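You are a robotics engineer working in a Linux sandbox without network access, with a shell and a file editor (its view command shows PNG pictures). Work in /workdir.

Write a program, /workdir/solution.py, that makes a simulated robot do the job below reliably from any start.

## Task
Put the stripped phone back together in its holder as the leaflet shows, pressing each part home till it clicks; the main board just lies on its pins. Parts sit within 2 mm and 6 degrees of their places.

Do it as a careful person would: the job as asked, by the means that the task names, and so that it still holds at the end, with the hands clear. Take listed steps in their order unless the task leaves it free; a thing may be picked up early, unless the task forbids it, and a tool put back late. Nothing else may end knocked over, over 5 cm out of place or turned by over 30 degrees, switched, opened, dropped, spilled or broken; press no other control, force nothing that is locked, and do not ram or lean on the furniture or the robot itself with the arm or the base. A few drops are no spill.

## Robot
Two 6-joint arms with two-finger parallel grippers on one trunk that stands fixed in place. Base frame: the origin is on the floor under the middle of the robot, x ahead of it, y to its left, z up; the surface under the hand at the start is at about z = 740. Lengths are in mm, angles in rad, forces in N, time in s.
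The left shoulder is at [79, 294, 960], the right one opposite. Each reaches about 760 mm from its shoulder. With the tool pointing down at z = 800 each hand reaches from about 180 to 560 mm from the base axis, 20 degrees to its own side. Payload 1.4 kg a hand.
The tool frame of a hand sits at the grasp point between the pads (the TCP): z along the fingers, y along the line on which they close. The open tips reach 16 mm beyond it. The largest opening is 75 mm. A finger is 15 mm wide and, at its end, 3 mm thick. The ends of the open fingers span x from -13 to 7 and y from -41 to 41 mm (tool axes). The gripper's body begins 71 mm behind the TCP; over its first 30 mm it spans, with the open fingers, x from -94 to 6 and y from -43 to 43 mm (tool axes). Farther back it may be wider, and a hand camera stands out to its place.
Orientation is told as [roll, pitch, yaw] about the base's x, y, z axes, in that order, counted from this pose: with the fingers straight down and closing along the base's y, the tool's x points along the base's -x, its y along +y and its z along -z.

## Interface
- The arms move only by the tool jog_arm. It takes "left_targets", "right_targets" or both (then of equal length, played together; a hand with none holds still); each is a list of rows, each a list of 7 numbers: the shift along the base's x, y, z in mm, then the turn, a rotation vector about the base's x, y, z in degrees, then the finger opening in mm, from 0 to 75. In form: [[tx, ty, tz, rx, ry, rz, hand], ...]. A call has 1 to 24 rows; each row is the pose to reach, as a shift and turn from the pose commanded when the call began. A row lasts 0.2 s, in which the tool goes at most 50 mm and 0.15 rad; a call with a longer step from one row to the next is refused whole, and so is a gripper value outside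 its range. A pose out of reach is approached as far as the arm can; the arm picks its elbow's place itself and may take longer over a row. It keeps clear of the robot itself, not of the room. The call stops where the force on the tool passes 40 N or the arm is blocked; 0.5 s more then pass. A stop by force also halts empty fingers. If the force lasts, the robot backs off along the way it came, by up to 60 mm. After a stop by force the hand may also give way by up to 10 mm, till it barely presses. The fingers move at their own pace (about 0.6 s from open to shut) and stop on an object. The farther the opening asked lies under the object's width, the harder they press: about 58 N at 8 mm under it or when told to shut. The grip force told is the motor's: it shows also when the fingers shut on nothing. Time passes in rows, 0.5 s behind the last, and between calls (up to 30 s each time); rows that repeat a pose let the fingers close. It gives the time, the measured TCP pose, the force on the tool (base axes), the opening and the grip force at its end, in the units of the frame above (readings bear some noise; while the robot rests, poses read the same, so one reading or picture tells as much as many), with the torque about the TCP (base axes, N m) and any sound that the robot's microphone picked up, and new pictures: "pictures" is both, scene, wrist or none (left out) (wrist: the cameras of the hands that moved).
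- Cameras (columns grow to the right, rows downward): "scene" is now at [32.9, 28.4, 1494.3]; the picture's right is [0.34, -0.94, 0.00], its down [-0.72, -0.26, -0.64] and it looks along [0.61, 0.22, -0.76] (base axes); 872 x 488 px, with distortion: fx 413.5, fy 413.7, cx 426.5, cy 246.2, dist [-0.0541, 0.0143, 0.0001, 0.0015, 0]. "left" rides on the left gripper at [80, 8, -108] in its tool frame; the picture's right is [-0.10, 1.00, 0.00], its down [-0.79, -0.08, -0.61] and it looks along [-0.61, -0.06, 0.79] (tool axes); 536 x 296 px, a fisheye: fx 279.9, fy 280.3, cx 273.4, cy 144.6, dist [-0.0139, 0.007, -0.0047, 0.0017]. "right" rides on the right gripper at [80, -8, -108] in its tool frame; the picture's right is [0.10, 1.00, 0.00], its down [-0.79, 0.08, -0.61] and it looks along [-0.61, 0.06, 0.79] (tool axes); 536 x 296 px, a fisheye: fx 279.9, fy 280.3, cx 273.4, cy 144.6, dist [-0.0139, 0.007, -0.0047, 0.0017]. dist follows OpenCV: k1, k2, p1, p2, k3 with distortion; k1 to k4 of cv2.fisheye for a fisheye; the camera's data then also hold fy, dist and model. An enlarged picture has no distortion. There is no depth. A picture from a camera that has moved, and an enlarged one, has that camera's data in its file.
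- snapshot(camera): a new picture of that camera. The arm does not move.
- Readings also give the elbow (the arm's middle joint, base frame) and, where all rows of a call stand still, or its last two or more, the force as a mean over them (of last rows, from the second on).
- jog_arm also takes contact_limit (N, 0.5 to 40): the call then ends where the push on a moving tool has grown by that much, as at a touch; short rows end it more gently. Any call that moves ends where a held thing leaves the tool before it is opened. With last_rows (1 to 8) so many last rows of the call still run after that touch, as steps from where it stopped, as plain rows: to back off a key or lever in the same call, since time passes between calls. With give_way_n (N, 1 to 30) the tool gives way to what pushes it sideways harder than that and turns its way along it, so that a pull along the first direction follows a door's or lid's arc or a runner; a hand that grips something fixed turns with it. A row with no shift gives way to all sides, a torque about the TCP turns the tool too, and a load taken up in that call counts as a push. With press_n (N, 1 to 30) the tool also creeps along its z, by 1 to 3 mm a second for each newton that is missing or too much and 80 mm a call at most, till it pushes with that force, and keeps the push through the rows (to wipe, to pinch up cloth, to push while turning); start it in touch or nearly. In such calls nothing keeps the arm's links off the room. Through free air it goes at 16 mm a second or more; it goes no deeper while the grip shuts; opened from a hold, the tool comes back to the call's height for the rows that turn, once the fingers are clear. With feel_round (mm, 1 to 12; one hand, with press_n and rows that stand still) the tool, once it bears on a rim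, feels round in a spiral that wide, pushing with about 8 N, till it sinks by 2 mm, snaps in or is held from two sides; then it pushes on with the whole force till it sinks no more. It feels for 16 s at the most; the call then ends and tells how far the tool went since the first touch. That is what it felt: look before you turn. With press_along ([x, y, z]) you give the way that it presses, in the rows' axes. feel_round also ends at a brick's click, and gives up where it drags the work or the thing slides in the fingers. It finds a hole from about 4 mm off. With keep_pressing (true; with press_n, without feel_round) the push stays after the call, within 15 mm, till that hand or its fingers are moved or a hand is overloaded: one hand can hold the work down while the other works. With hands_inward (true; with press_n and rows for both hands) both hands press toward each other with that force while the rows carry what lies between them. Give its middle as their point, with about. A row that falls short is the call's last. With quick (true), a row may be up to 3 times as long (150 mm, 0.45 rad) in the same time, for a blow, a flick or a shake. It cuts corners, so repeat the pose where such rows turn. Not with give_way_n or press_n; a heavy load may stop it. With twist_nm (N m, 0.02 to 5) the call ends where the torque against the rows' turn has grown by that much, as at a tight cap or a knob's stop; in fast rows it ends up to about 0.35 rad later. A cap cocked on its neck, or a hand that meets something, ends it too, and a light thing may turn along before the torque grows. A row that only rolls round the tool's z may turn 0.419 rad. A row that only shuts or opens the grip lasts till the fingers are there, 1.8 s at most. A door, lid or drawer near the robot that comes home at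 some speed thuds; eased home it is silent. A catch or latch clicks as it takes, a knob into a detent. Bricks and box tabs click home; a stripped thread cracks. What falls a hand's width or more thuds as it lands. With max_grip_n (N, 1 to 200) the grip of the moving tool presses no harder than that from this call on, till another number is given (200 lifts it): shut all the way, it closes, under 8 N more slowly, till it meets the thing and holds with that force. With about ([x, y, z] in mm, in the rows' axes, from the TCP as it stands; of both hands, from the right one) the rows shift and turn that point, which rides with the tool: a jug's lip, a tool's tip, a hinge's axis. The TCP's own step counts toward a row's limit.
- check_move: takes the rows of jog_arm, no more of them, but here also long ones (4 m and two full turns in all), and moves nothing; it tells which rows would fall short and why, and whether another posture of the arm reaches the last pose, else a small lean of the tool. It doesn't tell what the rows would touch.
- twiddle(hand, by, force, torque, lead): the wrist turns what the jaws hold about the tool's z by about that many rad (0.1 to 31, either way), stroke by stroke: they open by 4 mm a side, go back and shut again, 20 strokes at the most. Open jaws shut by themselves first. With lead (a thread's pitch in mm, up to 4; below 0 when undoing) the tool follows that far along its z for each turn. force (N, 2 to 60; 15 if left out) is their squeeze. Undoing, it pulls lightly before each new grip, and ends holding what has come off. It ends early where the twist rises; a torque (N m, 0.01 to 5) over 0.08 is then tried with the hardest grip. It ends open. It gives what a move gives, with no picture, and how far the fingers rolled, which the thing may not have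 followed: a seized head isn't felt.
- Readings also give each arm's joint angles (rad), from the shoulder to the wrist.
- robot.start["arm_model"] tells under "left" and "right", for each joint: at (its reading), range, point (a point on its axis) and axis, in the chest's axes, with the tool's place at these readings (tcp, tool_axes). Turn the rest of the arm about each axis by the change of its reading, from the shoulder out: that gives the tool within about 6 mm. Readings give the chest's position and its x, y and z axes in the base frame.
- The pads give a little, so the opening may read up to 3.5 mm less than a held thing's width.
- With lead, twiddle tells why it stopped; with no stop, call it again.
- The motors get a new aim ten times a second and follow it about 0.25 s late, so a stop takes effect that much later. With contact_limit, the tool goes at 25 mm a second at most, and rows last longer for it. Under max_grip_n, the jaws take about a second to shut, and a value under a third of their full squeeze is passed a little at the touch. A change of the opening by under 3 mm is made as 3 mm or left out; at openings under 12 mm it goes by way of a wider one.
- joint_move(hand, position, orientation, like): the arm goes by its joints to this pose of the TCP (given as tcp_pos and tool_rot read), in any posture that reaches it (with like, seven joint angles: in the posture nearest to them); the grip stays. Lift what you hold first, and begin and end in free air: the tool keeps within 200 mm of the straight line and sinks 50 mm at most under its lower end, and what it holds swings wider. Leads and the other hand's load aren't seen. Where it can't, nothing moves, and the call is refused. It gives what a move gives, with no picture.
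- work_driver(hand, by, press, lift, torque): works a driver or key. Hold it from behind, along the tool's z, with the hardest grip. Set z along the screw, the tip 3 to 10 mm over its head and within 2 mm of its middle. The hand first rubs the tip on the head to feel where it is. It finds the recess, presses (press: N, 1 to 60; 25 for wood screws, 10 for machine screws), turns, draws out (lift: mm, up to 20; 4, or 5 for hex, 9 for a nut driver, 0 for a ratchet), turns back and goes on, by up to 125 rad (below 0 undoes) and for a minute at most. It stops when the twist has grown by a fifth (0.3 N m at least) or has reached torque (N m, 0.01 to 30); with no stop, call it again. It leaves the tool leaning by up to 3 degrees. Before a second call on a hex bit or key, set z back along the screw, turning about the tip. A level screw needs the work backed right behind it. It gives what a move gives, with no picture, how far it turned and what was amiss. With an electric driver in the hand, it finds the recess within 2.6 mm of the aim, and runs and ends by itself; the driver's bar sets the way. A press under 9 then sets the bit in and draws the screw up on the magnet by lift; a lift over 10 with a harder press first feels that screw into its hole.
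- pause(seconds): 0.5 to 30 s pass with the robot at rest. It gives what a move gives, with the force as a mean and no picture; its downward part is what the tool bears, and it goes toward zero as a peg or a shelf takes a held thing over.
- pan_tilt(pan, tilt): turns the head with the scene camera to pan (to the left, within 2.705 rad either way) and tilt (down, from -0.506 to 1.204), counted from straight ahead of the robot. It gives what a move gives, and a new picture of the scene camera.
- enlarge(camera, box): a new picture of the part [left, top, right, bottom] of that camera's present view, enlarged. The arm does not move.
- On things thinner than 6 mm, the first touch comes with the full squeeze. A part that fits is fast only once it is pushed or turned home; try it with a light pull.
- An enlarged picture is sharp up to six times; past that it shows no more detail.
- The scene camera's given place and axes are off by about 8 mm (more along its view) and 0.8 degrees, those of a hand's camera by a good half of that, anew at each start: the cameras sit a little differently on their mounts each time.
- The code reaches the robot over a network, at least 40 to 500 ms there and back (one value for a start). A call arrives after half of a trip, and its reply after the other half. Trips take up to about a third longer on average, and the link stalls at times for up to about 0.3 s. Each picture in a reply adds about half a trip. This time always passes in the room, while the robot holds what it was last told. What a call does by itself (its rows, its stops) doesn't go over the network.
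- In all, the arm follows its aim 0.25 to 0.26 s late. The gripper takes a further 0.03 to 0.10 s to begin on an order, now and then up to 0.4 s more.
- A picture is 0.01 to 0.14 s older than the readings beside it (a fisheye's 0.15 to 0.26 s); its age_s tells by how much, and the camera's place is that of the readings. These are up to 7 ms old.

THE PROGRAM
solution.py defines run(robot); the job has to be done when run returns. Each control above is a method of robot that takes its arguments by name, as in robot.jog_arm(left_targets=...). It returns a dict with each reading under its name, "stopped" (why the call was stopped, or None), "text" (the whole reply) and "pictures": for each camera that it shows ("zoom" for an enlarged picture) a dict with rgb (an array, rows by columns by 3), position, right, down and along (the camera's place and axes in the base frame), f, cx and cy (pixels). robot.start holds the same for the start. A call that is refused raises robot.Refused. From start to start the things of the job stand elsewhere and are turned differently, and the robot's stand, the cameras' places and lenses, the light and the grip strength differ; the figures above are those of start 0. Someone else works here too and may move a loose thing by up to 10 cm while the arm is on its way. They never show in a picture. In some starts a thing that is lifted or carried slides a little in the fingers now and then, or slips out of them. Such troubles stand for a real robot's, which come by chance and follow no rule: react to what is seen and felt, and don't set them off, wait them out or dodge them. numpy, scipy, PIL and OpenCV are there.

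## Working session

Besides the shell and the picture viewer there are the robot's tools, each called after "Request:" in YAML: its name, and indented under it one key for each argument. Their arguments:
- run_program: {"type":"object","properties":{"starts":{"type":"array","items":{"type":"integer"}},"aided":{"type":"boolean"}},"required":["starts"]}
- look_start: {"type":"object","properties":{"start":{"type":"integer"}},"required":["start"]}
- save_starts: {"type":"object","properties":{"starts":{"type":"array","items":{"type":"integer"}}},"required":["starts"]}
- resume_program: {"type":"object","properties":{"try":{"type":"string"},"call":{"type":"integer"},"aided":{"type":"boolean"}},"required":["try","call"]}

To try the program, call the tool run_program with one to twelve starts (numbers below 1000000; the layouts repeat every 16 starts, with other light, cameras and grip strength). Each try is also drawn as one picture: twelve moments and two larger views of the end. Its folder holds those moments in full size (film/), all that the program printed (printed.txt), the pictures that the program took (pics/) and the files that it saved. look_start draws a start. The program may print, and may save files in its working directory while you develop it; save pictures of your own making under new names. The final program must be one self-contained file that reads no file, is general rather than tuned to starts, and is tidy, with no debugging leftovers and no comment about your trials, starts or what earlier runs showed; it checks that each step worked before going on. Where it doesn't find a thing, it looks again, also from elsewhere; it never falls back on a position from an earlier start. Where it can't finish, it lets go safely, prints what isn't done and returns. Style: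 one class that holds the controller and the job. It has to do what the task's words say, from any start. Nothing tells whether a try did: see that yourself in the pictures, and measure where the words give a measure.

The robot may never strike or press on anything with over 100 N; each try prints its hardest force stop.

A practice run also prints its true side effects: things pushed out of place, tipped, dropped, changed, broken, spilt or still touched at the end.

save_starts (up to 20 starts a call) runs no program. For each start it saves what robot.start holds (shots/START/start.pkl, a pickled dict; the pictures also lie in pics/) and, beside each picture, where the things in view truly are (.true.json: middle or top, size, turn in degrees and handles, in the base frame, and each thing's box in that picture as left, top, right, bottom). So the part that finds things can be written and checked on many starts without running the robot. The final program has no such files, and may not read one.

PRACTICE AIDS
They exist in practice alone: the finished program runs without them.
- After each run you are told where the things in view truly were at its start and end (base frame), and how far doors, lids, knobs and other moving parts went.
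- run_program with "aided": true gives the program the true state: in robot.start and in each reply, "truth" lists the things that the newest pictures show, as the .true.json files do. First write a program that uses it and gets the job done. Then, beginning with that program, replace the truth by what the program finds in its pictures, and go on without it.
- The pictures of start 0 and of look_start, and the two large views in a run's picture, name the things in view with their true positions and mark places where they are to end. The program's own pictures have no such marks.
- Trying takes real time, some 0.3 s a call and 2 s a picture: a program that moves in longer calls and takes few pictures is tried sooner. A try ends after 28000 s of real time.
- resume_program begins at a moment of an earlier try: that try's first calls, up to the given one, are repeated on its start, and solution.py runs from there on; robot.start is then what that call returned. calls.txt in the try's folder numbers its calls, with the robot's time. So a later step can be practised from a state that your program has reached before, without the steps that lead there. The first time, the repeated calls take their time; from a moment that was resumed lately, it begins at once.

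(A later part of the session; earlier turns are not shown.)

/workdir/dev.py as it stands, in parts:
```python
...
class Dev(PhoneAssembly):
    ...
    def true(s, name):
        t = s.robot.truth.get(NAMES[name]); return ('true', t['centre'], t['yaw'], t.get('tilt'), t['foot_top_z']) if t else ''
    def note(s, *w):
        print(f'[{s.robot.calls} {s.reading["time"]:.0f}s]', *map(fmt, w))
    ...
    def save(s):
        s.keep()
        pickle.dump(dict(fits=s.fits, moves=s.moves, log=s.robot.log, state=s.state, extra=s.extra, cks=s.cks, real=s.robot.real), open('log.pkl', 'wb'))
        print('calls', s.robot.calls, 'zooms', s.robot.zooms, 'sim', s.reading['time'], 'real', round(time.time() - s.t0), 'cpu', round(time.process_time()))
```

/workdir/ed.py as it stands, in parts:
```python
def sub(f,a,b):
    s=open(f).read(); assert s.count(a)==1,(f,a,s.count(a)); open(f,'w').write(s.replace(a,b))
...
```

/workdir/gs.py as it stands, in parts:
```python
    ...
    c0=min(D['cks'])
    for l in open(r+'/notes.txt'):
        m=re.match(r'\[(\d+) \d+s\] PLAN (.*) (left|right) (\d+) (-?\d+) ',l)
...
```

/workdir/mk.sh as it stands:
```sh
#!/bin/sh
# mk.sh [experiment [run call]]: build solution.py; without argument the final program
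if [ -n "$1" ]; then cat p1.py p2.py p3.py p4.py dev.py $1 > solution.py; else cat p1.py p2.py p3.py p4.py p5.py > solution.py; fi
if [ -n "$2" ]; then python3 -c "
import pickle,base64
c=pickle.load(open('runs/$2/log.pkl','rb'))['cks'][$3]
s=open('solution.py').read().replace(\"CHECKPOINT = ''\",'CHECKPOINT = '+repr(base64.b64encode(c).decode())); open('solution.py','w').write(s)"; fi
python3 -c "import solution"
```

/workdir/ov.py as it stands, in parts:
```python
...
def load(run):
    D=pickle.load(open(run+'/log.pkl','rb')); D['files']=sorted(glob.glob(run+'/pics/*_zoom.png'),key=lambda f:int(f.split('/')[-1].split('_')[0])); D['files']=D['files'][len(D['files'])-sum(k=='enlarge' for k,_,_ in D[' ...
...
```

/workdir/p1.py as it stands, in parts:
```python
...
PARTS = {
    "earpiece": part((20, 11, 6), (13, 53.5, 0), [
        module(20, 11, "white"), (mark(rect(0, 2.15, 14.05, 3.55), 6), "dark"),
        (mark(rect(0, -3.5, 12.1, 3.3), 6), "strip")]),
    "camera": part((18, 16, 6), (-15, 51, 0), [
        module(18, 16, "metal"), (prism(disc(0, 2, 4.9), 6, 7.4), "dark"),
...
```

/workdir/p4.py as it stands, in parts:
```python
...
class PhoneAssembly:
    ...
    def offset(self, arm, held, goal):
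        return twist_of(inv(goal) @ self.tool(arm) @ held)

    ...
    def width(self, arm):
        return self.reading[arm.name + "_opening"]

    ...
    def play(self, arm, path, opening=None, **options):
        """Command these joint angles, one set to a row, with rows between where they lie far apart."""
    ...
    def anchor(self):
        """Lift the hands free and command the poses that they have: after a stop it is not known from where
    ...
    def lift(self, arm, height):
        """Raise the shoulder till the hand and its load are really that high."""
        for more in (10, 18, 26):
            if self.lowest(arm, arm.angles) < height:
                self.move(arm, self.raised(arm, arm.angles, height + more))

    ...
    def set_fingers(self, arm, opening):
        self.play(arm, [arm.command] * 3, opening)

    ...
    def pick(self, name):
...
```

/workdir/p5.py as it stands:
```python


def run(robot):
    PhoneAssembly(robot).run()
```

View /workdir/pics/v.png

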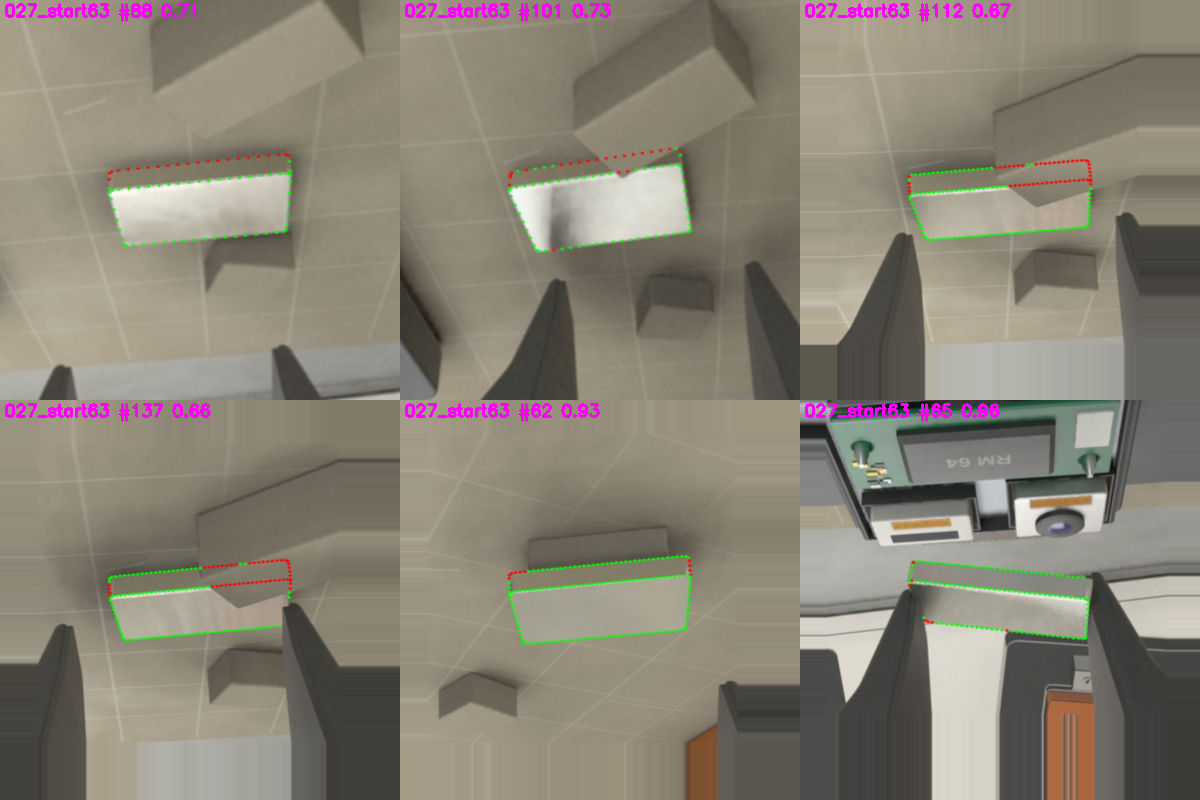

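```bash
cd /workdir && sed -i "s#open(r+'/notes.txt')#open(r+'/notes.txt' if glob.glob(r+'/notes.txt') else r+'/printed.txt')#" gs.py && python3 gs.py 024 025 026 027 shield
```

```text
024_start20 289 shield right 0 34 [(29.7, 6.3), (29.2, 21.5)] [0.7 -1.9 0.3 -0.7 0.8 -0.1] 0/756 5/757 5/757 5/793 5/793
024_start26 901 shield right 0 30 [(29.6, 6.4), (29.2, 19.4)] [-0.9 0.5 1.7 0.7 1.2 0.2] 0/756 1/756 1/756 1/793 1/792
024_start30 391 shield right 0 26 [(29.4, 8.4), (29.4, 17.6)] [0.5 -0.8 -1.2 0.1 0.7 0.1] 0/756 5/758 5/757 5/796 5/796
024_start31 744 shield left 0 34 [(29.7, 5.3), (29.3, 20.1)] [-0.4 -0.1 -0.1 3.9 1.4 0.7] 0/756 6/758 6/758 5/801 5/801
024_start31 816 shield right 0 30 [(29.7, 6.5), (29.3, 20.1)] [-0.1 0.4 0.5 -2.8 3.8 -0.3] 6/785 4/785 4/785 2/786 2/787
024_start31 894 shield left 0 34 [(36.1, 0.0), (36.1, 0.0)] [5.4 9.8 20.0 3.1 0.3 0.5] 8/785 8/785 8/785 8/785 8/785
026_start44 295 shield left 0 34 [(29.6, 6.3), (29.2, 17.8)] [0.8 -1.0 -0.3 1.8 0.5 0.9] 0/756 6/758 6/758 7/802 7/802
026_start45 274 shield left 0 34 [(29.9, 4.5), (29.4, 20.7)] [0.5 -1.3 -0.3 1.5 0.1 0.8] 0/756 2/757 2/757 4/803 4/803
026_start46 781 shield right 0 26 [(29.4, 7.5), (29.0, 21.2)] [0.5 0.0 1.3 1.3 0.5 0.1] 0/756 10/758 10/758 9/796 9/796
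026_start46 818 shield right 0 22 [(29.5, 8.9), (29.4, 17.4)] [-0.4 -0.9 0.2 1.9 0.9 0.2] 0/748 0/748 0/748 28/754 28/754
026_start47 501 shield left 0 34 [(29.6, 6.8), (29.2, 19.9)] [0.5 -0.7 -0.2 -2.2 -1.2 -0.6] 0/756 5/757 5/757 6/800 6/800
026_start48 312 shield right 0 34 [(29.6, 11.3), (29.4, 17.5)] [-0.4 1.0 1.6 1.1 -0.5 -0.3] 0/756 1/756 1/756 1/797 1/797
026_start49 421 shield left 0 34 [(29.0, 10.0), (29.0, 19.9)] [-0.8 0.7 0.6 -2.8 -2.1 0.4] 0/756 8/758 8/758 7/757 7/757
026_start49 439 shield left 0 34 [(29.9, 5.6), (29.3, 18.1)] [-0.4 -0.4 -0.7 1.4 -4.0 -1.7] 7/757 7/757 7/757 4/799 4/799
027_start52 294 shield right 0 34 [(29.7, 10.6), (29.4, 17.9)] [-0.6 0.5 -0.3 1.3 -0.2 0.1] 0/756 1/756 1/756 1/795 1/795
027_start53 298 shield left 0 34 [(29.2, 7.0), (29.2, 19.9)] [0.4 -0.6 -0.6 0.1 -0.4 -0.6] 0/756 12/759 12/759 12/802 12/802
027_start53 329 shield left 0 34 [(29.6, 7.0), (29.2, 20.3)] [0.7 -0.3 -0.1 1.2 0.5 1.1] 0/748 1/749 1/749 0/797 0/797
027_start54 352 shield left 0 34 [(29.8, 6.6), (29.4, 21.8)] [0.1 -0.9 0.1 -4.0 -1.8 -0.6] 0/756 0/756 0/756 5/797 5/797
027_start55 294 shield left 0 34 [(29.6, 10.2), (29.2, 17.7)] [0.3 -0.6 -0.4 -1.3 -1.0 -0.8] 0/756 4/757 4/757 5/799 5/799
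027_start55 343 shield right 90 42 [(17.6, 7.7), (17.2, 20.5)] [0.4 -0.8 -0.0 -4.7 2.0 2.0] 0/785 1/786 1/786 2/799 2/799
027_start56 274 shield left 0 34 [(29.6, 8.8), (29.2, 18.0)] [-0.1 0.1 0.2 -0.7 -2.2 0.5] 0/756 1/759 1/759 3/799 3/799
027_start57 410 shield right 0 34 [(29.6, 4.7), (29.2, 17.8)] [1.7 0.6 0.4 0.7 -0.0 -0.1] 0/756 8/759 8/759 7/792 7/792
027_start57 457 shield right 0 30 [(29.6, 6.5), (29.2, 18.9)] [0.4 0.3 0.7 -0.8 1.7 0.4] 0/748 2/749 2/749 4/793 4/792
027_start58 461 shield right 0 30 [(29.6, 7.6), (29.1, 19.9)] [-1.0 -0.5 -0.8 0.8 -0.7 0.0] 0/756 6/758 6/758 7/795 7/795
027_start58 501 shield right 0 30 [(29.6, 7.0), (29.4, 20.5)] [-1.0 -0.4 0.3 -1.5 2.4 0.6] 0/748 4/750 4/750 3/794 3/794
027_start59 381 shield left 0 34 [(29.6, 9.8), (29.3, 19.4)] [0.8 0.1 0.8 -2.8 -2.4 -1.1] 0/756 3/757 3/757 4/799 4/799
027_start60 321 shield left 0 34 [(29.9, 6.3), (29.4, 18.5)] [-0.4 0.4 -0.3 -2.0 -1.2 -1.2] 0/756 1/757 1/757 2/795 2/795
027_start61 310 shield right 0 30 [(29.7, 6.7), (29.2, 20.4)] [0.6 0.5 0.0 0.4 0.4 -0.3] 0/756 3/757 3/757 3/795 3/796
027_start62 294 shield right 0 30 [(29.3, 8.9), (29.3, 17.6)] [0.6 0.2 0.0 -0.2 0.1 -0.0] 0/756 5/758 5/758 5/797 5/797
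027_start63 302 shield left 0 34 [(29.6, 6.9), (29.2, 20.4)] [-0.6 -0.5 -0.6 0.9 -0.7 -0.8] 0/756 11/759 11/759 11/802 11/802
027_start63 418 shield left 0 34 [(35.9, 0.0), (35.9, 0.0)] [4.4 -0.7 16.5 4.6 -4.6 -1.2] 0/748 0/748 0/748 0/748 0/748
027_start63 482 shield left 0 34 [(30.0, 4.4), (29.2, 19.8)] [0.5 1.1 2.2 6.6 -3.3 -2.4] 0/748 2/749 2/749 6/788 6/788
```

```bash
cd /workdir && for r in runs/027_start* runs/026_start*; do awk '/PLAN/{p=($0 ~ /PLAN shield/)} p&&/gripped/{print FILENAME, $0; c=3} p&&c>0&&/fit#[0-9]* shield/{print "       ", $0; c--}' $r/notes.txt | sed 's/ sd \[.*//; s#runs/##; s#/notes.txt##; s/\[(.*)\] \[/[/'; done; python3 gs.py 027 board | cut -c1-200
```

```text
027_start52 [294 452s]   gripped [-0.6 0.5 -0.3 1.3 -0.2 0.1]
        [297 456s]     fit#76 shield 0.91 81 [0.1 0.0 0.1 0.5 -0.1 -0.1]
        [302 461s]     fit#78 shield 0.86 81 [0.1 -0.2 0.2 -0.0 0.0 -0.2]
        [307 468s]     fit#80 shield 0.95 65 [-0.0 -0.1 0.4 0.3 0.4 -0.0]
027_start53 [298 480s]   gripped [0.4 -0.6 -0.6 0.1 -0.4 -0.6]
        [301 484s]     fit#68 shield WIDE 0.44 91 [1.0 -2.3 -4.8 5.8 -9.5 1.6]
        [304 487s]     fit#69 shield 0.25 118 [0.5 0.2 1.2 4.0 1.2 0.5]
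        [307 491s]     fit#71 shield 0.26 81 [0.5 0.4 0.6 3.0 -0.0 0.9]
027_start53 [329 543s]   gripped [0.7 -0.3 -0.1 1.2 0.5 1.1]
        [332 547s]     fit#78 shield 0.70 84 [-0.1 -0.6 -0.6 -0.0 0.6 -0.2]
        [337 552s]     fit#80 shield 0.77 82 [-0.3 0.2 0.1 6.2 1.4 0.1]
        [345 563s]     fit#82 shield 0.89 76 [-0.2 -0.2 -0.7 0.6 0.9 -0.4]
027_start54 [352 647s]   gripped [0.1 -0.9 0.1 -4.0 -1.8 -0.6]
        [355 652s]     fit#77 shield 0.82 84 [-0.1 -0.2 -0.3 -0.5 2.1 0.1]
        [364 664s]     fit#79 shield 0.96 85 [-0.1 -0.2 -0.2 -0.1 1.9 -0.0]
        [370 674s]     fit#81 shield 0.97 78 [-0.1 -0.2 -0.1 -2.6 2.0 -0.0]
027_start55 [294 436s]   gripped [0.3 -0.6 -0.4 -1.3 -1.0 -0.8]
        [297 439s]     fit#64 shield 0.92 79 [0.0 -0.1 0.4 0.4 -3.0 0.0]
        [303 444s]     fit#66 shield 0.91 80 [0.1 -0.1 0.3 0.3 -3.0 0.1]
        [309 451s]     fit#68 shield 0.99 77 [0.0 -0.2 0.5 -0.2 -2.9 0.1]
027_start55 [343 505s]   gripped [0.4 -0.8 -0.0 -4.7 2.0 2.0]
        [346 508s]     fit#87 shield 0.82 66 [0.6 -0.0 -0.8 -0.1 -6.4 -0.1]
        [351 512s]     fit#89 shield 0.93 67 [0.7 0.0 -0.7 -0.6 -6.5 -0.2]
        [354 516s]     fit#91 shield 0.91 64 [0.4 -0.0 -0.8 -0.2 -5.0 -0.2]
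027_start56 [274 457s]   gripped [-0.1 0.1 0.2 -0.7 -2.2 0.5]
        [277 461s]     fit#64 shield 0.84 77 [0.2 0.2 2.0 0.8 2.2 -0.1]
        [284 468s]     fit#66 shield 0.77 77 [0.1 0.4 2.0 0.9 2.0 -0.3]
        [296 483s]     fit#68 shield 0.92 71 [0.0 0.7 1.8 1.0 2.3 -0.1]
027_start57 [410 591s]   gripped [1.7 0.6 0.4 0.7 -0.0 -0.1]
        [413 595s]     fit#94 shield 0.45 82 [-0.1 0.9 0.6 4.2 2.9 -0.5]
        [417 599s]     fit#96 shield WIDE 0.53 78 [0.2 0.3 1.9 -3.8 -7.1 -0.7]
        [419 601s]     fit#97 shield 0.37 118 [-0.3 0.8 1.0 3.4 0.9 -0.3]
027_start57 [457 680s]   gripped [0.4 0.3 0.7 -0.8 1.7 0.4]
        [460 683s]     fit#113 shield 0.98 84 [0.1 -1.2 -1.0 2.0 -2.3 0.1]
        [470 694s]     fit#115 shield 0.99 79 [0.1 -1.0 -1.1 2.0 -2.3 0.2]
        [485 711s]     fit#117 shield 1.00 79 [0.1 -1.1 -0.8 -0.1 -1.9 0.3]
027_start58 [461 876s]   gripped [-1.0 -0.5 -0.8 0.8 -0.7 0.0]
        [464 880s]     fit#180 shield 0.47 83 [-0.3 -0.9 -0.5 3.5 -0.6 -0.1]
        [470 887s]     fit#182 shield WIDE 0.57 80 [-0.3 -0.1 1.0 -0.4 5.8 -0.7]
        [473 891s]     fit#183 shield WIDE 0.48 121 [0.0 -0.7 -0.5 20.5 -1.4 -3.1]
027_start58 [501 962s]   gripped [-1.0 -0.4 0.3 -1.5 2.4 0.6]
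        [504 966s]     fit#193 shield WIDE 0.86 81 [0.4 3.7 -0.9 32.7 -2.3 -0.3]
        [507 970s]     fit#194 shield 0.69 127 [-0.2 0.6 1.0 0.7 1.3 -0.3]
        [512 975s]     fit#196 shield 0.94 84 [-0.1 -0.1 -0.6 1.9 0.9 -0.2]
027_start59 [381 526s]   gripped [0.8 0.1 0.8 -2.8 -2.4 -1.1]
        [384 530s]     fit#94 shield 0.88 82 [-0.0 0.3 0.6 0.2 -0.9 -0.1]
        [390 535s]     fit#96 shield 0.74 82 [0.0 0.1 0.4 -1.5 -0.7 -0.2]
        [396 542s]     fit#98 shield 0.97 75 [-0.1 0.3 0.8 -1.8 -0.5 -0.1]
027_start60 [321 448s]   gripped [-0.4 0.4 -0.3 -2.0 -1.2 -1.2]
        [324 452s]     fit#68 shield 0.92 83 [0.0 0.3 -0.3 0.3 -0.3 0.0]
        [330 457s]     fit#70 shield 0.88 81 [0.0 0.1 -0.2 0.1 -0.3 0.0]
        [341 469s]     fit#72 shield 0.96 77 [-0.1 0.1 -0.1 -1.8 -0.2 -0.0]
027_start61 [310 480s]   gripped [0.6 0.5 0.0 0.4 0.4 -0.3]
        [313 483s]     fit#68 shield 0.81 83 [0.0 0.2 0.5 0.6 -3.4 0.3]
        [321 491s]     fit#70 shield 0.87 77 [0.1 -0.1 0.6 0.2 -3.3 0.3]
        [328 500s]     fit#72 shield 0.94 70 [0.1 0.0 0.6 0.3 -3.2 0.5]
027_start62 [294 445s]   gripped [0.6 0.2 0.0 -0.2 0.1 -0.0]
        [297 449s]     fit#71 shield 0.80 83 [0.1 0.5 1.2 0.4 -5.2 0.3]
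        [299 451s]     fit#72 shield 0.93 119 [0.1 1.1 0.9 0.8 -5.4 -0.4]
        [305 457s]     fit#74 shield WIDE 0.87 79 [0.1 -1.1 0.5 -1.0 -0.2 1.2]
027_start63 [302 518s]   gripped [-0.6 -0.5 -0.6 0.9 -0.7 -0.8]
        [305 522s]     fit#64 shield WIDE 0.43 90 [-0.7 -4.1 -4.4 5.7 10.2 -0.2]
        [308 526s]     fit#65 shield WIDE 0.96 113 [-0.4 1.2 1.8 0.8 12.3 0.7]
        [311 530s]     fit#67 shield WIDE 0.57 76 [-0.7 -1.7 2.4 -3.2 11.0 -1.1]
027_start63 [418 703s]   gripped [4.4 -0.7 16.5 4.6 -4.6 -1.2]
        [421 712s]     fit#99 shield 0.37 146 [2.6 -1.6 -2.0 -3.5 0.1 -0.6]
        [422 712s]     fit#100 shield 0.38 72 [1.7 -5.6 0.4 -3.0 -0.9 3.1]
        [422 712s]     fit#101 shield 0.73 83 [-1.3 -0.8 -0.0 0.0 0.1 -3.3]
027_start63 [482 852s]   gripped [0.5 1.1 2.2 6.6 -3.3 -2.4]
        [485 856s]     fit#164 shield 0.60 80 [0.4 0.3 0.7 0.2 3.7 0.3]
        [488 860s]     fit#165 shield 0.63 118 [0.2 0.7 0.6 0.5 3.8 0.7]
        [494 867s]     fit#167 shield WIDE 0.91 87 [-0.0 -3.6 -0.0 10.5 0.5 1.6]
026_start44 [295 434s]   gripped [0.8 -1.0 -0.3 1.8 0.5 0.9]
        [298 438s]     fit#64 shield 0.82 79 [0.0 0.7 0.9 0.5 -5.2 0.4]
        [301 440s]     fit#65 shield 0.89 120 [0.2 1.2 0.7 0.9 -5.5 0.0]
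        [307 446s]     fit#67 shield 0.94 82 [0.0 0.5 0.7 5.1 -0.5 -0.3]
026_start45 [274 437s]   gripped [0.5 -1.3 -0.3 1.5 0.1 0.8]
        [277 441s]     fit#64 shield 0.81 81 [-0.1 0.9 0.5 7.3 -0.5 -0.1]
        [281 445s]     fit#66 shield 0.67 84 [0.0 -0.0 -0.4 -0.3 -1.2 -0.1]
        [295 462s]     fit#68 shield 0.83 54 [-0.0 0.2 -0.5 1.0 -2.0 -0.3]
026_start46 [781 1065s]   gripped [0.5 0.0 1.3 1.3 0.5 0.1]
        [784 1069s]     fit#205 shield 0.46 85 [-0.0 0.8 0.3 -0.1 -1.6 -0.0]
        [788 1072s]     fit#207 shield 0.30 79 [0.3 0.3 0.7 -0.4 -1.9 0.1]
        [791 1076s]     fit#209 shield 0.48 84 [0.4 0.1 0.1 0.7 0.6 0.1]
026_start46 [818 1111s]   gripped [-0.4 -0.9 0.2 1.9 0.9 0.2]
        [828 1133s]     fit#219 shield 0.68 82 [-2.4 5.8 -4.2 15.4 8.2 4.5]
        [828 1133s]     fit#220 shield 0.58 83 [0.3 8.7 -5.4 10.7 4.4 2.6]
        [828 1133s]     fit#221 shield 0.30 82 [-0.8 2.3 -3.7 -3.4 -2.8 0.2]
026_start47 [501 744s]   gripped [0.5 -0.7 -0.2 -2.2 -1.2 -0.6]
        [504 748s]     fit#135 shield 0.88 82 [0.1 0.4 0.8 0.1 -3.5 0.1]
        [507 751s]     fit#137 shield 0.98 81 [0.2 0.4 0.9 0.0 -3.4 0.4]
        [518 765s]     fit#139 shield 0.95 76 [0.1 0.5 0.8 -0.8 -3.3 0.2]
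026_start48 [312 485s]   gripped [-0.4 1.0 1.6 1.1 -0.5 -0.3]
        [315 488s]     fit#64 shield 0.76 88 [0.2 0.3 0.5 1.1 0.1 0.4]
        [319 492s]     fit#66 shield WIDE 0.92 85 [0.3 -0.8 1.0 1.4 -0.7 -1.6]
        [329 504s]     fit#68 shield 0.94 70 [-0.0 0.2 0.8 1.0 0.1 0.1]
026_start49 [421 587s]   gripped [-0.8 0.7 0.6 -2.8 -2.1 0.4]
        [430 606s]     fit#105 shield 0.86 78 [-1.4 0.2 -0.1 0.7 6.7 1.6]
        [430 606s]     fit#106 shield 0.88 80 [-0.2 -0.5 -0.4 0.5 6.5 8.5]
        [430 606s]     fit#107 shield 0.41 70 [2.4 -0.8 1.7 -6.8 5.0 -3.6]
026_start49 [439 619s]   gripped [-0.4 -0.4 -0.7 1.4 -4.0 -1.7]
        [442 622s]     fit#118 shield 0.73 81 [-0.1 0.3 0.2 -0.0 4.0 0.1]
        [447 627s]     fit#121 shield 0.88 77 [0.0 0.0 0.5 0.1 3.7 0.0]
        [455 637s]     fit#123 shield 0.92 77 [-0.0 0.1 0.7 0.1 2.3 -0.1]
027_start52 257 main board left 0 34 [(47.6, 6.6), (47.0, 20.8)] [-1.0 -0.8 -0.5 0.4 0.1 -0.8] 0/756 2/757 2/757 1/804 1/804
027_start53 266 main board left 0 34 [(47.4, 9.2), (47.0, 20.7)] [1.2 -0.8 -0.1 1.2 -0.4 -0.2] 0/756 1/756 1/756 0/805 0/805
027_start54 312 main board left 0 30 [(47.4, 10.2), (47.0, 17.8)] [0.9 -0.3 0.1 0.7 -1.0 -1.0] 0/756 0/756 0/756 1/805 1/805
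027_start55 261 main board left 0 34 [(47.2, 10.6), (47.2, 17.8)] [0.8 0.3 0.0 0.4 -1.7 -0.7] 0/756 0/756 0/756 2/800 2/800
027_start56 242 main board left 0 34 [(47.3, 10.0), (47.3, 17.9)] [-0.4 0.1 -0.2 0.7 -0.6 -0.8] 0/756 2/757 2/757 2/799 2/799
027_start57 374 main board left 0 34 [(47.7, 5.0), (47.0, 19.9)] [-0.5 0.3 -0.4 1.3 0.5 -0.1] 0/756 3/757 3/757 1/799 1/799
027_start58 265 main board left 0 34 [(47.3, 10.0), (47.1, 20.5)] [-0.3 -0.9 -0.7 1.6 1.1 -0.2] 0/756 1/756 1/756 0/802 0/802
027_start58 344 main board right 0 42 [(53.8, 0.1), (53.8, 0.0)] [-1.1 -1.3 22.2 1.5 -0.6 -0.8] 22/784 21/784 21/784 21/784 21/784
027_start58 420 main board right 0 42 [(49.1, 6.8), (47.1, 21.9)] [0.3 0.1 0.7 0.5 0.3 0.1] 21/784 21/784 21/784 0/786 0/787
027_start59 245 main board left 0 34 [(47.1, 6.8), (46.8, 19.6)] [1.1 1.0 0.0 2.8 1.9 0.1] 0/756 4/757 4/757 6/798 6/798
027_start59 305 main board right 0 42 [(47.7, 6.9), (47.2, 18.9)] [-0.9 2.1 2.3 -6.3 1.2 0.8] 0/782 1/782 1/782 7/801 7/801
027_start60 274 main board left 0 34 [(47.6, 6.2), (47.1, 19.3)] [0.9 -0.8 -0.4 1.2 -1.0 0.3] 0/756 2/757 2/757 2/801 2/801
027_start61 266 main board left 0 34 [(47.4, 7.4), (46.9, 21.0)] [-1.5 -0.4 -0.1 0.3 -0.4 -0.9] 0/756 4/757 4/757 3/805 3/805
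027_start62 263 main board right 0 26 [(47.5, 7.3), (46.8, 21.2)] [-0.5 -0.2 -0.2 2.3 -0.1 0.2] 0/756 4/757 4/757 5/797 5/797
027_start63 256 main board left 0 34 [(47.4, 7.0), (47.0, 19.7)] [1.6 -1.7 -0.6 1.4 0.9 -0.2] 0/756 2/757 2/757 3/799 3/799
```

```bash
cd /workdir && cat x1.py; cat x2.py | head -40; python3 -c "
import pickle
D=pickle.load(open('runs/027_start63/log.pkl','rb')); print(sorted(D['cks'])[:14])"; head -30 runs/027_start63/notes.txt | cut -c1-150; sed -n 1,3p runs/027_start63/calls.txt | cut -c1-200; cat ed.py
```

```text
def run(robot):
    job = Dev(robot)
    try:
        if not CHECKPOINT:
            job.survey()
            for arm in job.arms:
                job.calibrate(arm); job.note('state', job.state[:4], (job.state[arm.offsets] * 1e3).round(0).tolist(), job.state[arm.slack])
        job.clicks = 0
        for a in job.arms: a.friction = FRICTION.copy()
        for name in ['main board', 'shield', 'battery', 'back cover']:
            P = job.plans(name); p = P[0]
            job.note('=====', name, p.arm.name, p.turn, np.degrees(p.lean), p.cost, p.room, p.clear)
            job.pick(name, p); job.insert(p.arm, name); job.release(p.arm, name); job.inspect(p.arm, name)
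            job.places[name] = PARTS[name].seat
            if name != 'main board':
                job.press(p.arm, name, p.turn, p.lean); job.inspect(p.arm, name)
        for spot in (0, 40), (0, -40):
            job.press(p.arm, name, p.turn, p.lean + (0.15 if spot[1] > 0 else -0.1), spot); job.inspect(p.arm, name)
    except Trouble as e: print(e)
    finally:
        job.save()
class X(Dev):
    def grip(s, arm, opening):
        if opening < 30:
            if s.mode == 'two': super().grip(arm, 33.5)
            if s.mode == 'slow':
                s.play(arm, [arm.command] * 8, 0, max_grip_n=7); s.note('slow', s.width(arm), s.reading['right_gripper_force'])
                s.play(arm, [arm.command] * 4, 0, max_grip_n=22); return
        s.play(arm, [arm.command] * 5, opening, max_grip_n=200)

def run(robot):
    job = X(robot); arm = job.arms[1]
    try:
        for depth, job.mode in [(4.2, 'direct'), (2.8, 'two'), (2.8, 'slow'), (4.2, 'two'), (4.2, 'slow'), (4.2, 'direct'), (4.2, 'two'), (4.2, 'slow')]:
            PARTS['shield'].grip = depth
            p = [p for p in job.plans('shield') if p.arm is arm][0]
            try: job.pick('shield', p)
            except Trouble as e: print(e); break
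            job.look(arm, job.corners('shield', job.tool(arm) @ arm.load.place, 8)); job.note('=====', depth, job.mode, job.true('shield'), job.width(arm))
            job.places['shield'] = job.tool(arm) @ arm.load.place; job.places['shield'] = pose(*job.places['shield'][:2, 3], STAND, yaw_of(job.places['shield']))
            job.grip(arm, 44); arm.load = None; job.lift(arm, -10)
    finally:
        job.save()
[0, 2, 8, 20, 34, 45, 62, 71, 86, 100, 108, 120, 140, 148]
[0 0s] -- step earpiece
[2 2s] -- step earpiece
[6 8s]     fit#0 H 0.88 368 [0.7 -8.3 8.4 -0.9 -0.2 0.1] sd [0.05 0.83 1.19]
[8 8s] -- step earpiece
[14 31s]     fit#1 H 0.97 690 [1.3 -2.5 6.2 2.7 -3.0 -1.3] sd [0.03 0.04 0.32]
[17 38s]     fit#2 H 0.86 569 [-2.1 2.5 -0.2 -0.5 1.4 -0.3] sd [0.09 0.2  0.21]
[20 43s]     fit#3 H 0.96 590 [-1.2 1.2 0.4 0.1 0.4 0.1] sd [0.02 0.21 0.17]
[20 43s] CALIBRATED [522.72 -25.97 775.05  -1.57] [5, -1, 19, 22, 25, 87] [0.7 0.0 -0.3 0.1 -0.1 -0.2]
[20 43s] -- step earpiece
[28 60s]     fit#4 H 0.98 680 [0.0 -0.3 4.1 2.0 0.9 1.8] sd [0.03 0.05 0.31]
[31 66s]     fit#5 H 0.90 557 [-0.1 2.2 1.4 -0.0 -0.5 -0.0] sd [0.1  0.18 0.22]
[34 71s]     fit#6 H 0.89 582 [0.3 0.5 0.6 0.1 -0.3 -0.1] sd [0.04 0.18 0.14]
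[34 71s] CALIBRATED [522.72 -24.58 776.5   -1.57] [-6, -8, 25, 16, -3, 30] [0.6 0.4 -0.3 -0.1 -0.3 -0.0]
[34 71s] -- step earpiece
[34 71s] PLAN earpiece right 0 30 0.71 from [104.6 69.7 -22.5 0.0 -0.0 15.0] to [13.0 53.5 0.0 0.0 0.0 0.0] cpu 1.13
[37 77s]     fit#7 earpiece 0.99 164 [2.0 -0.9 -0.9 0.0 -0.2 -3.2] sd [0.11 0.85 0.57]
[40 81s]   lined 3 [-1.4 7.4 18.9 2.4 -0.0 1.6]
[43 85s]   lined 3 [0.5 -0.2 -0.6 0.3 -0.1 0.0]
[45 90s]   gripped [(19.6, 8.0), (18.9, 20.0)] [0.7 -0.2 -0.7 0.3 -0.1 0.0]
[45 90s] -- step earpiece
[48 94s]     fit#8 H 0.77 372 [1.0 1.6 0.9 0.0 -0.1 -0.2] sd [0.05 0.29 0.22]
[48 94s]     fit#9 earpiece 0.88 120 [-0.0 0.5 0.2 0.5 0.4 -0.1] sd [0.07 0.49 0.26]
[48 94s]   seen [-4.5 -0.4 13.5 0.9 1.1 0.5] (true [583.0, -33.0, 793.0] -89.00 1 [790.0, 797.0])
[52 99s]   lined 4 [-1.9 1.6 5.9 1.5 -0.1 0.2]
[53 99s]     fit#10 H 0.83 400 [-1.2 -0.4 -0.4 0.0 0.0 0.2] sd [0.04 0.24 0.17]
[53 99s]     fit#11 earpiece 0.92 119 [0.0 0.3 0.2 0.4 0.4 -0.2] sd [0.07 0.49 0.26]
[53 99s]   seen [-0.5 1.8 8.9 1.5 -0.1 0.0] (true [586.0, -37.0, 788.0] -90.00 1 [785.0, 792.0])
[55 102s]   lined 2 [-1.0 2.0 6.9 1.5 0.2 -0.5]
[56 106s]   down [0.6 0.1 0.3 0.7 -0.3 -0.4] [-7.0, -4.7, 6.9]
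[58 107s]     fit#12 H 0.92 336 [0.6 0.6 0.3 -0.0 -0.0 -0.1] sd [0.05 0.28 0.19]
1 0.9 s joint_move
2 1.9 s joint_move
3 4.3 s jog_arm
def sub(f,a,b):
    s=open(f).read(); assert s.count(a)==1,(f,a,s.count(a)); open(f,'w').write(s.replace(a,b))
def between(f,a,b,new):
    s=open(f).read(); i=s.index(a); k=s.index(b,i) if b else len(s); open(f,'w').write(s[:i]+new+s[k:])
```

```bash
cd /workdir && cp p1.py p1_v8.py && cp p2.py p2_v8.py && cp p4.py p4_v8.py && cat > x5.py <<'EOF'


class X(Dev):
    def close_on(s, arm, name):
        off = s.offset(arm, inv(s.plan.tool) @ s.plan.frame, s.places[name] @ s.plan.frame); out = []
        def rec(): out.append((s.width(arm), s.true(name)[3], s.true(name)[4][1]))
        rec()
        if s.mode in ('n7', 'deep', 'shallow'): s.play(arm, [arm.command] * 5, 0, max_grip_n=7)
        if s.mode == 'n3': s.play(arm, [arm.command] * 10, 0, max_grip_n=3)
        if s.mode == 'n1': s.play(arm, [arm.command] * 14, 0, max_grip_n=1)
        if s.mode == 'pos':
            s.play(arm, [arm.command] * 4, 32.5, max_grip_n=3); rec()
            s.play(arm, [arm.command] * 4, 29, max_grip_n=3)
        rec()
        s.play(arm, [arm.command] * 3, 0, max_grip_n=22); rec()
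        s.note('=====', s.mode, off, out, s.true(name)[1:3])


def run(robot):
    job = X(robot); name = 'shield'
    try:
        for job.mode in ['n7', 'n3', 'n1', 'pos', 'deep'] * 5:
            PARTS[name].grip = 5.2 if job.mode == 'deep' else 3.6
            try: job.pick(name)
            except Trouble as e: print(e); break
            arm = job.plan.arm
            if not arm.load: continue
            job.places[name] = arm.load.origin; arm.load = None
            job.set_fingers(arm, 44); job.lift(arm, -10)
    finally:
        job.save()
EOF
./mk.sh x5.py 027_start63 34
```

```text
(no output)
```

Request:
resume_program:
  try: "027_start63"
  call: 34
  aided: true

```text
start 63: the program ran to its end; ended at 162 s after 48 calls; force stops 0; side effects: rp shield is still touched; picture: runs/028_start63/film.png
truly, at the start (base frame, mm): main board middle [464.0, 155.0, 756.0], turned -80.0 degrees; processor shield middle [535.0, 80.0, 756.0], turned -58.0 degrees; camera unit middle [595.0, 80.0, 758.0], turned -108.0 degrees; earpiece unit middle [600.0, -130.0, 757.0], turned -78.0 degrees; charging port unit middle [540.0, -133.0, 757.0], turned -160.0 degrees; loudspeaker unit middle [480.0, -130.0, 757.0], turned -65.0 degrees; vibration motor middle [475.0, 80.0, 757.0], turned -90.0 degrees; slim battery middle [560.0, -210.0, 757.0], turned -106.0 degrees; back cover middle [560.0, 176.0, 751.0], turned -90.0 degrees; clamped phone frame middle [530.0, -25.0, 765.0], turned -90.0 degrees; beige job board middle [530.0, -25.0, 748.0], turned -90.0 degrees
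truly, at the end (base frame, mm): main board middle [464.0, 155.0, 756.0], turned -80.0 degrees; processor shield middle [534.0, 81.0, 757.0], turned -58.0 degrees; camera unit middle [595.0, 80.0, 758.0], turned -108.0 degrees; earpiece unit middle [600.0, -130.0, 757.0], turned -78.0 degrees; charging port unit middle [540.0, -133.0, 757.0], turned -160.0 degrees; loudspeaker unit middle [480.0, -130.0, 757.0], turned -65.0 degrees; vibration motor middle [475.0, 80.0, 757.0], turned -90.0 degrees; slim battery middle [560.0, -210.0, 757.0], turned -106.0 degrees; back cover middle [560.0, 176.0, 751.0], turned -90.0 degrees; clamped phone frame middle [530.0, -25.0, 765.0], turned -90.0 degrees; beige job board middle [530.0, -25.0, 748.0], turned -90.0 degrees; rugged phone leaflet middle [800.0, 30.0, 873.0], turned -82.0 degrees
[34 71s] PLAN shield left 0 34 0.80 from [-104.4 6.0 -22.5 0.0 -0.0 30.0] to [0.0 28.0 4.0 0.0 0.0 0.0] cpu 1.20
[38 84s]     fit#0 shield 0.94 153 [-3.3 -1.7 -0.4 0.3 0.3 1.7] sd [0.04 0.64 0.41]
[38 84s]   lined 0 [5.8 2.2 18.5 -0.2 -1.8 -2.1]
[42 90s]   lined 4 [0.6 -0.8 -0.4 -1.8 -1.0 -0.9]
[44 95s] ===== n7 [0.6 -0.8 -0.4 -1.8 -1.0 -0.9] [(55.9, 0, 758.0), (29.6, 0, 758.0), (29.2, 0, 758.0)] ([535.0, 80.0, 756.0] -58.00)
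[46 99s] PLAN shield left 0 34 0.80 from [-105.6 4.1 -22.5 0.1 0.1 31.7] to [0.0 28.0 4.0 0.0 0.0 0.0] cpu 1.21
[49 104s]     fit#1 shield 0.93 149 [0.0 -0.1 -0.1 0.2 0.1 0.2] sd [0.03 0.59 0.37]
[51 106s]   lined 2 [6.4 1.4 17.7 0.6 -2.1 -0.6]
[55 112s]   lined 4 [-1.5 0.8 -0.4 -0.7 -0.7 0.2]
[57 118s] ===== n3 [-1.5 0.8 -0.4 -0.7 -0.7 0.2] [(56.2, 0, 758.0), (29.6, 2, 760.0), (29.2, 2, 760.0)] ([534.0, 81.0, 758.0] -58.00)
[59 121s] PLAN shield left 0 34 0.80 from [-105.5 4.0 -22.5 0.2 0.2 31.9] to [0.0 28.0 4.0 0.0 0.0 0.0] cpu 1.25
[62 126s]     fit#2 shield 0.95 151 [-1.0 -0.6 -0.1 0.1 0.1 -0.3] sd [0.02 0.59 0.36]
[62 126s]   lined 0 [5.8 3.8 16.5 0.1 -2.2 0.3]
[68 135s]   lined 6 [-1.4 -0.2 -0.1 -2.2 -1.8 -0.3]
[70 142s] ===== n1 [-1.4 -0.2 -0.1 -2.2 -1.8 -0.3] [(56.2, 0, 758.0), (30.0, 1, 759.0), (29.2, 1, 759.0)] ([534.0, 81.0, 756.0] -58.00)
[72 145s] PLAN shield left 0 34 0.80 from [-105.8 3.3 -22.5 0.3 0.2 31.6] to [0.0 28.0 4.0 0.0 0.0 0.0] cpu 1.21
[75 150s]     fit#3 shield 0.95 150 [-1.0 0.5 -0.0 0.2 0.1 0.4] sd [0.03 0.61 0.37]
[75 150s]   lined 0 [4.4 2.4 15.8 0.1 -1.9 -0.8]
[80 157s]   lined 5 [-0.2 -0.3 -0.2 -0.1 -0.6 0.5]
[82 162s] STOPPED stopped in row 4 (left hand): the held thing left the tool; the commanded pose is now the measured one [28.9, 75.1]
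the left arm was stopped
calls 82 zooms 4 sim 161.8 real 110 cpu 6
```

```bash
cd /workdir && python3 - <<'EOF'
from ed import *
sub('x5.py',"['n7', 'n3', 'n1', 'pos', 'deep'] * 5","['n7', 'n3', 'n1', 'deep'] * 8")
sub('x5.py',"except Trouble as e: print(e); break","except Trouble as e: print(e); job.anchor(); continue")
EOF
./mk.sh x5.py 027_start63 34
```

```text
(no output)
```

Request:
resume_program:
  try: "027_start63"
  call: 34
  aided: true

```text
start 63: the program ran to its end; ended at 855 s after 429 calls; force stops 0; side effects: none; picture: runs/029_start63/film.png
truly, at the start (base frame, mm): main board middle [464.0, 155.0, 756.0], turned -80.0 degrees; processor shield middle [535.0, 80.0, 756.0], turned -58.0 degrees; camera unit middle [595.0, 80.0, 758.0], turned -108.0 degrees; earpiece unit middle [600.0, -130.0, 757.0], turned -78.0 degrees; charging port unit middle [540.0, -133.0, 757.0], turned -160.0 degrees; loudspeaker unit middle [480.0, -130.0, 757.0], turned -65.0 degrees; vibration motor middle [475.0, 80.0, 757.0], turned -90.0 degrees; slim battery middle [560.0, -210.0, 757.0], turned -106.0 degrees; back cover middle [560.0, 176.0, 751.0], turned -90.0 degrees; clamped phone frame middle [530.0, -25.0, 765.0], turned -90.0 degrees; beige job board middle [530.0, -25.0, 748.0], turned -90.0 degrees
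truly, at the end (base frame, mm): main board middle [464.0, 155.0, 756.0], turned -80.0 degrees; processor shield middle [534.0, 79.0, 756.0], turned -58.0 degrees; camera unit middle [595.0, 80.0, 758.0], turned -108.0 degrees; earpiece unit middle [600.0, -130.0, 757.0], turned -78.0 degrees; charging port unit middle [540.0, -133.0, 757.0], turned -160.0 degrees; loudspeaker unit middle [480.0, -130.0, 757.0], turned -65.0 degrees; vibration motor middle [475.0, 80.0, 757.0], turned -90.0 degrees; slim battery middle [560.0, -210.0, 757.0], turned -106.0 degrees; back cover middle [560.0, 176.0, 751.0], turned -90.0 degrees; clamped phone frame middle [530.0, -25.0, 765.0], turned -90.0 degrees; beige job board middle [530.0, -25.0, 748.0], turned -90.0 degrees; rugged phone leaflet middle [800.0, 30.0, 873.0], turned -82.0 degrees
0.2 0.1] sd [0.03 0.59 0.35]
[389 719s]   lined 0 [4.3 1.1 13.5 0.0 -2.0 0.2]
[393 724s]   lined 4 [-0.1 -0.4 0.3 -1.2 -0.9 -0.5]
[395 731s] ===== n1 [-0.1 -0.4 0.3 -1.2 -0.9 -0.5] [(56.2, 0, 758.0), (30.0, 0, 759.0), (29.2, 0, 759.0)] ([535.0, 78.0, 757.0] -58.00)
[397 735s] PLAN shield left 270 42 1.49 from [-104.6 4.4 -22.6 0.3 0.4 32.3] to [0.0 28.0 4.0 0.0 0.0 0.0] cpu 1.17
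[401 744s]     fit#27 shield 0.94 122 [0.1 -0.3 -0.2 -0.1 -0.2 -0.3] sd [0.67 0.04 0.28]
[401 744s]   lined 0 [-4.4 4.7 16.6 1.1 1.2 0.7]
[408 754s]   lined 7 [0.3 0.1 0.5 -3.9 4.4 2.3]
[410 759s] ===== deep [0.3 0.1 0.5 -3.9 4.4 2.3] [(44.4, 0, 758.0), (17.8, 2, 759.0), (17.4, 2, 759.0)] ([535.0, 78.0, 757.0] -55.00)
[412 762s] PLAN shield left 0 34 0.80 from [-104.5 4.2 -22.6 0.3 0.3 32.1] to [0.0 28.0 4.0 0.0 0.0 0.0] cpu 1.03
[416 771s]     fit#28 shield 0.92 149 [-0.1 -0.4 0.2 0.0 -0.1 2.4] sd [0.04 0.6  0.37]
[418 774s]   lined 2 [2.9 2.8 12.2 -0.2 -1.9 -1.7]
[423 780s]   lined 5 [-0.5 -0.3 -0.1 -4.7 -3.0 -1.3]
[425 785s] ===== n7 [-0.5 -0.3 -0.1 -4.7 -3.0 -1.3] [(56.2, 0, 758.0), (29.6, 6, 761.0), (29.2, 6, 761.0)] ([534.0, 78.0, 758.0] -59.00)
[427 788s] PLAN shield left 0 34 0.80 from [-104.4 3.9 -22.6 0.3 0.2 34.4] to [0.0 28.0 4.0 0.0 0.0 0.0] cpu 0.99
[430 793s]     fit#29 shield 0.95 152 [-0.5 -1.4 -0.4 0.1 -0.1 -3.3] sd [0.04 0.6  0.36]
[430 793s]   lined 0 [4.7 3.6 15.7 0.3 -1.6 3.1]
[433 797s]   lined 3 [-1.6 -0.1 -0.2 0.5 -0.7 0.9]
[435 804s] ===== n3 [-1.6 -0.1 -0.2 0.5 -0.7 0.9] [(56.2, 0, 758.0), (30.0, 1, 759.0), (29.2, 1, 759.0)] ([534.0, 78.0, 757.0] -59.00)
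[437 807s] PLAN shield left 0 34 0.80 from [-104.1 2.6 -22.7 0.4 0.2 31.1] to [0.0 28.0 4.0 0.0 0.0 0.0] cpu 1.02
[440 811s]     fit#30 shield 0.93 147 [-0.8 1.4 0.3 0.1 0.1 0.2] sd [0.03 0.62 0.35]
[442 814s]   lined 2 [1.5 -0.9 5.9 1.0 -0.4 0.1]
[447 820s]   lined 5 [-0.4 0.4 0.2 -4.7 -3.0 -0.5]
[449 828s] ===== n1 [-0.4 0.4 0.2 -4.7 -3.0 -0.5] [(56.2, 0, 758.0), (29.6, 6, 761.0), (29.2, 6, 761.0)] ([534.0, 79.0, 758.0] -59.00)
[451 831s] PLAN shield left 270 42 1.54 from [-105.2 3.3 -22.6 0.4 0.2 31.3] to [0.0 28.0 4.0 0.0 0.0 0.0] cpu 1.25
[455 841s]     fit#31 shield 0.93 123 [-0.0 -0.4 -0.2 -0.1 -0.1 -0.3] sd [0.66 0.04 0.29]
[455 841s]   lined 0 [-4.7 4.9 18.3 1.1 1.3 0.7]
[459 847s]   lined 4 [1.1 -0.3 0.2 -3.7 3.8 1.3]
[461 852s] ===== deep [1.1 -0.3 0.2 -3.7 3.8 1.3] [(44.0, 0, 758.0), (17.8, 3, 759.0), (17.4, 3, 759.0)] ([534.0, 79.0, 756.0] -58.00)
calls 463 zooms 32 sim 855.1 real 908 cpu 50
```

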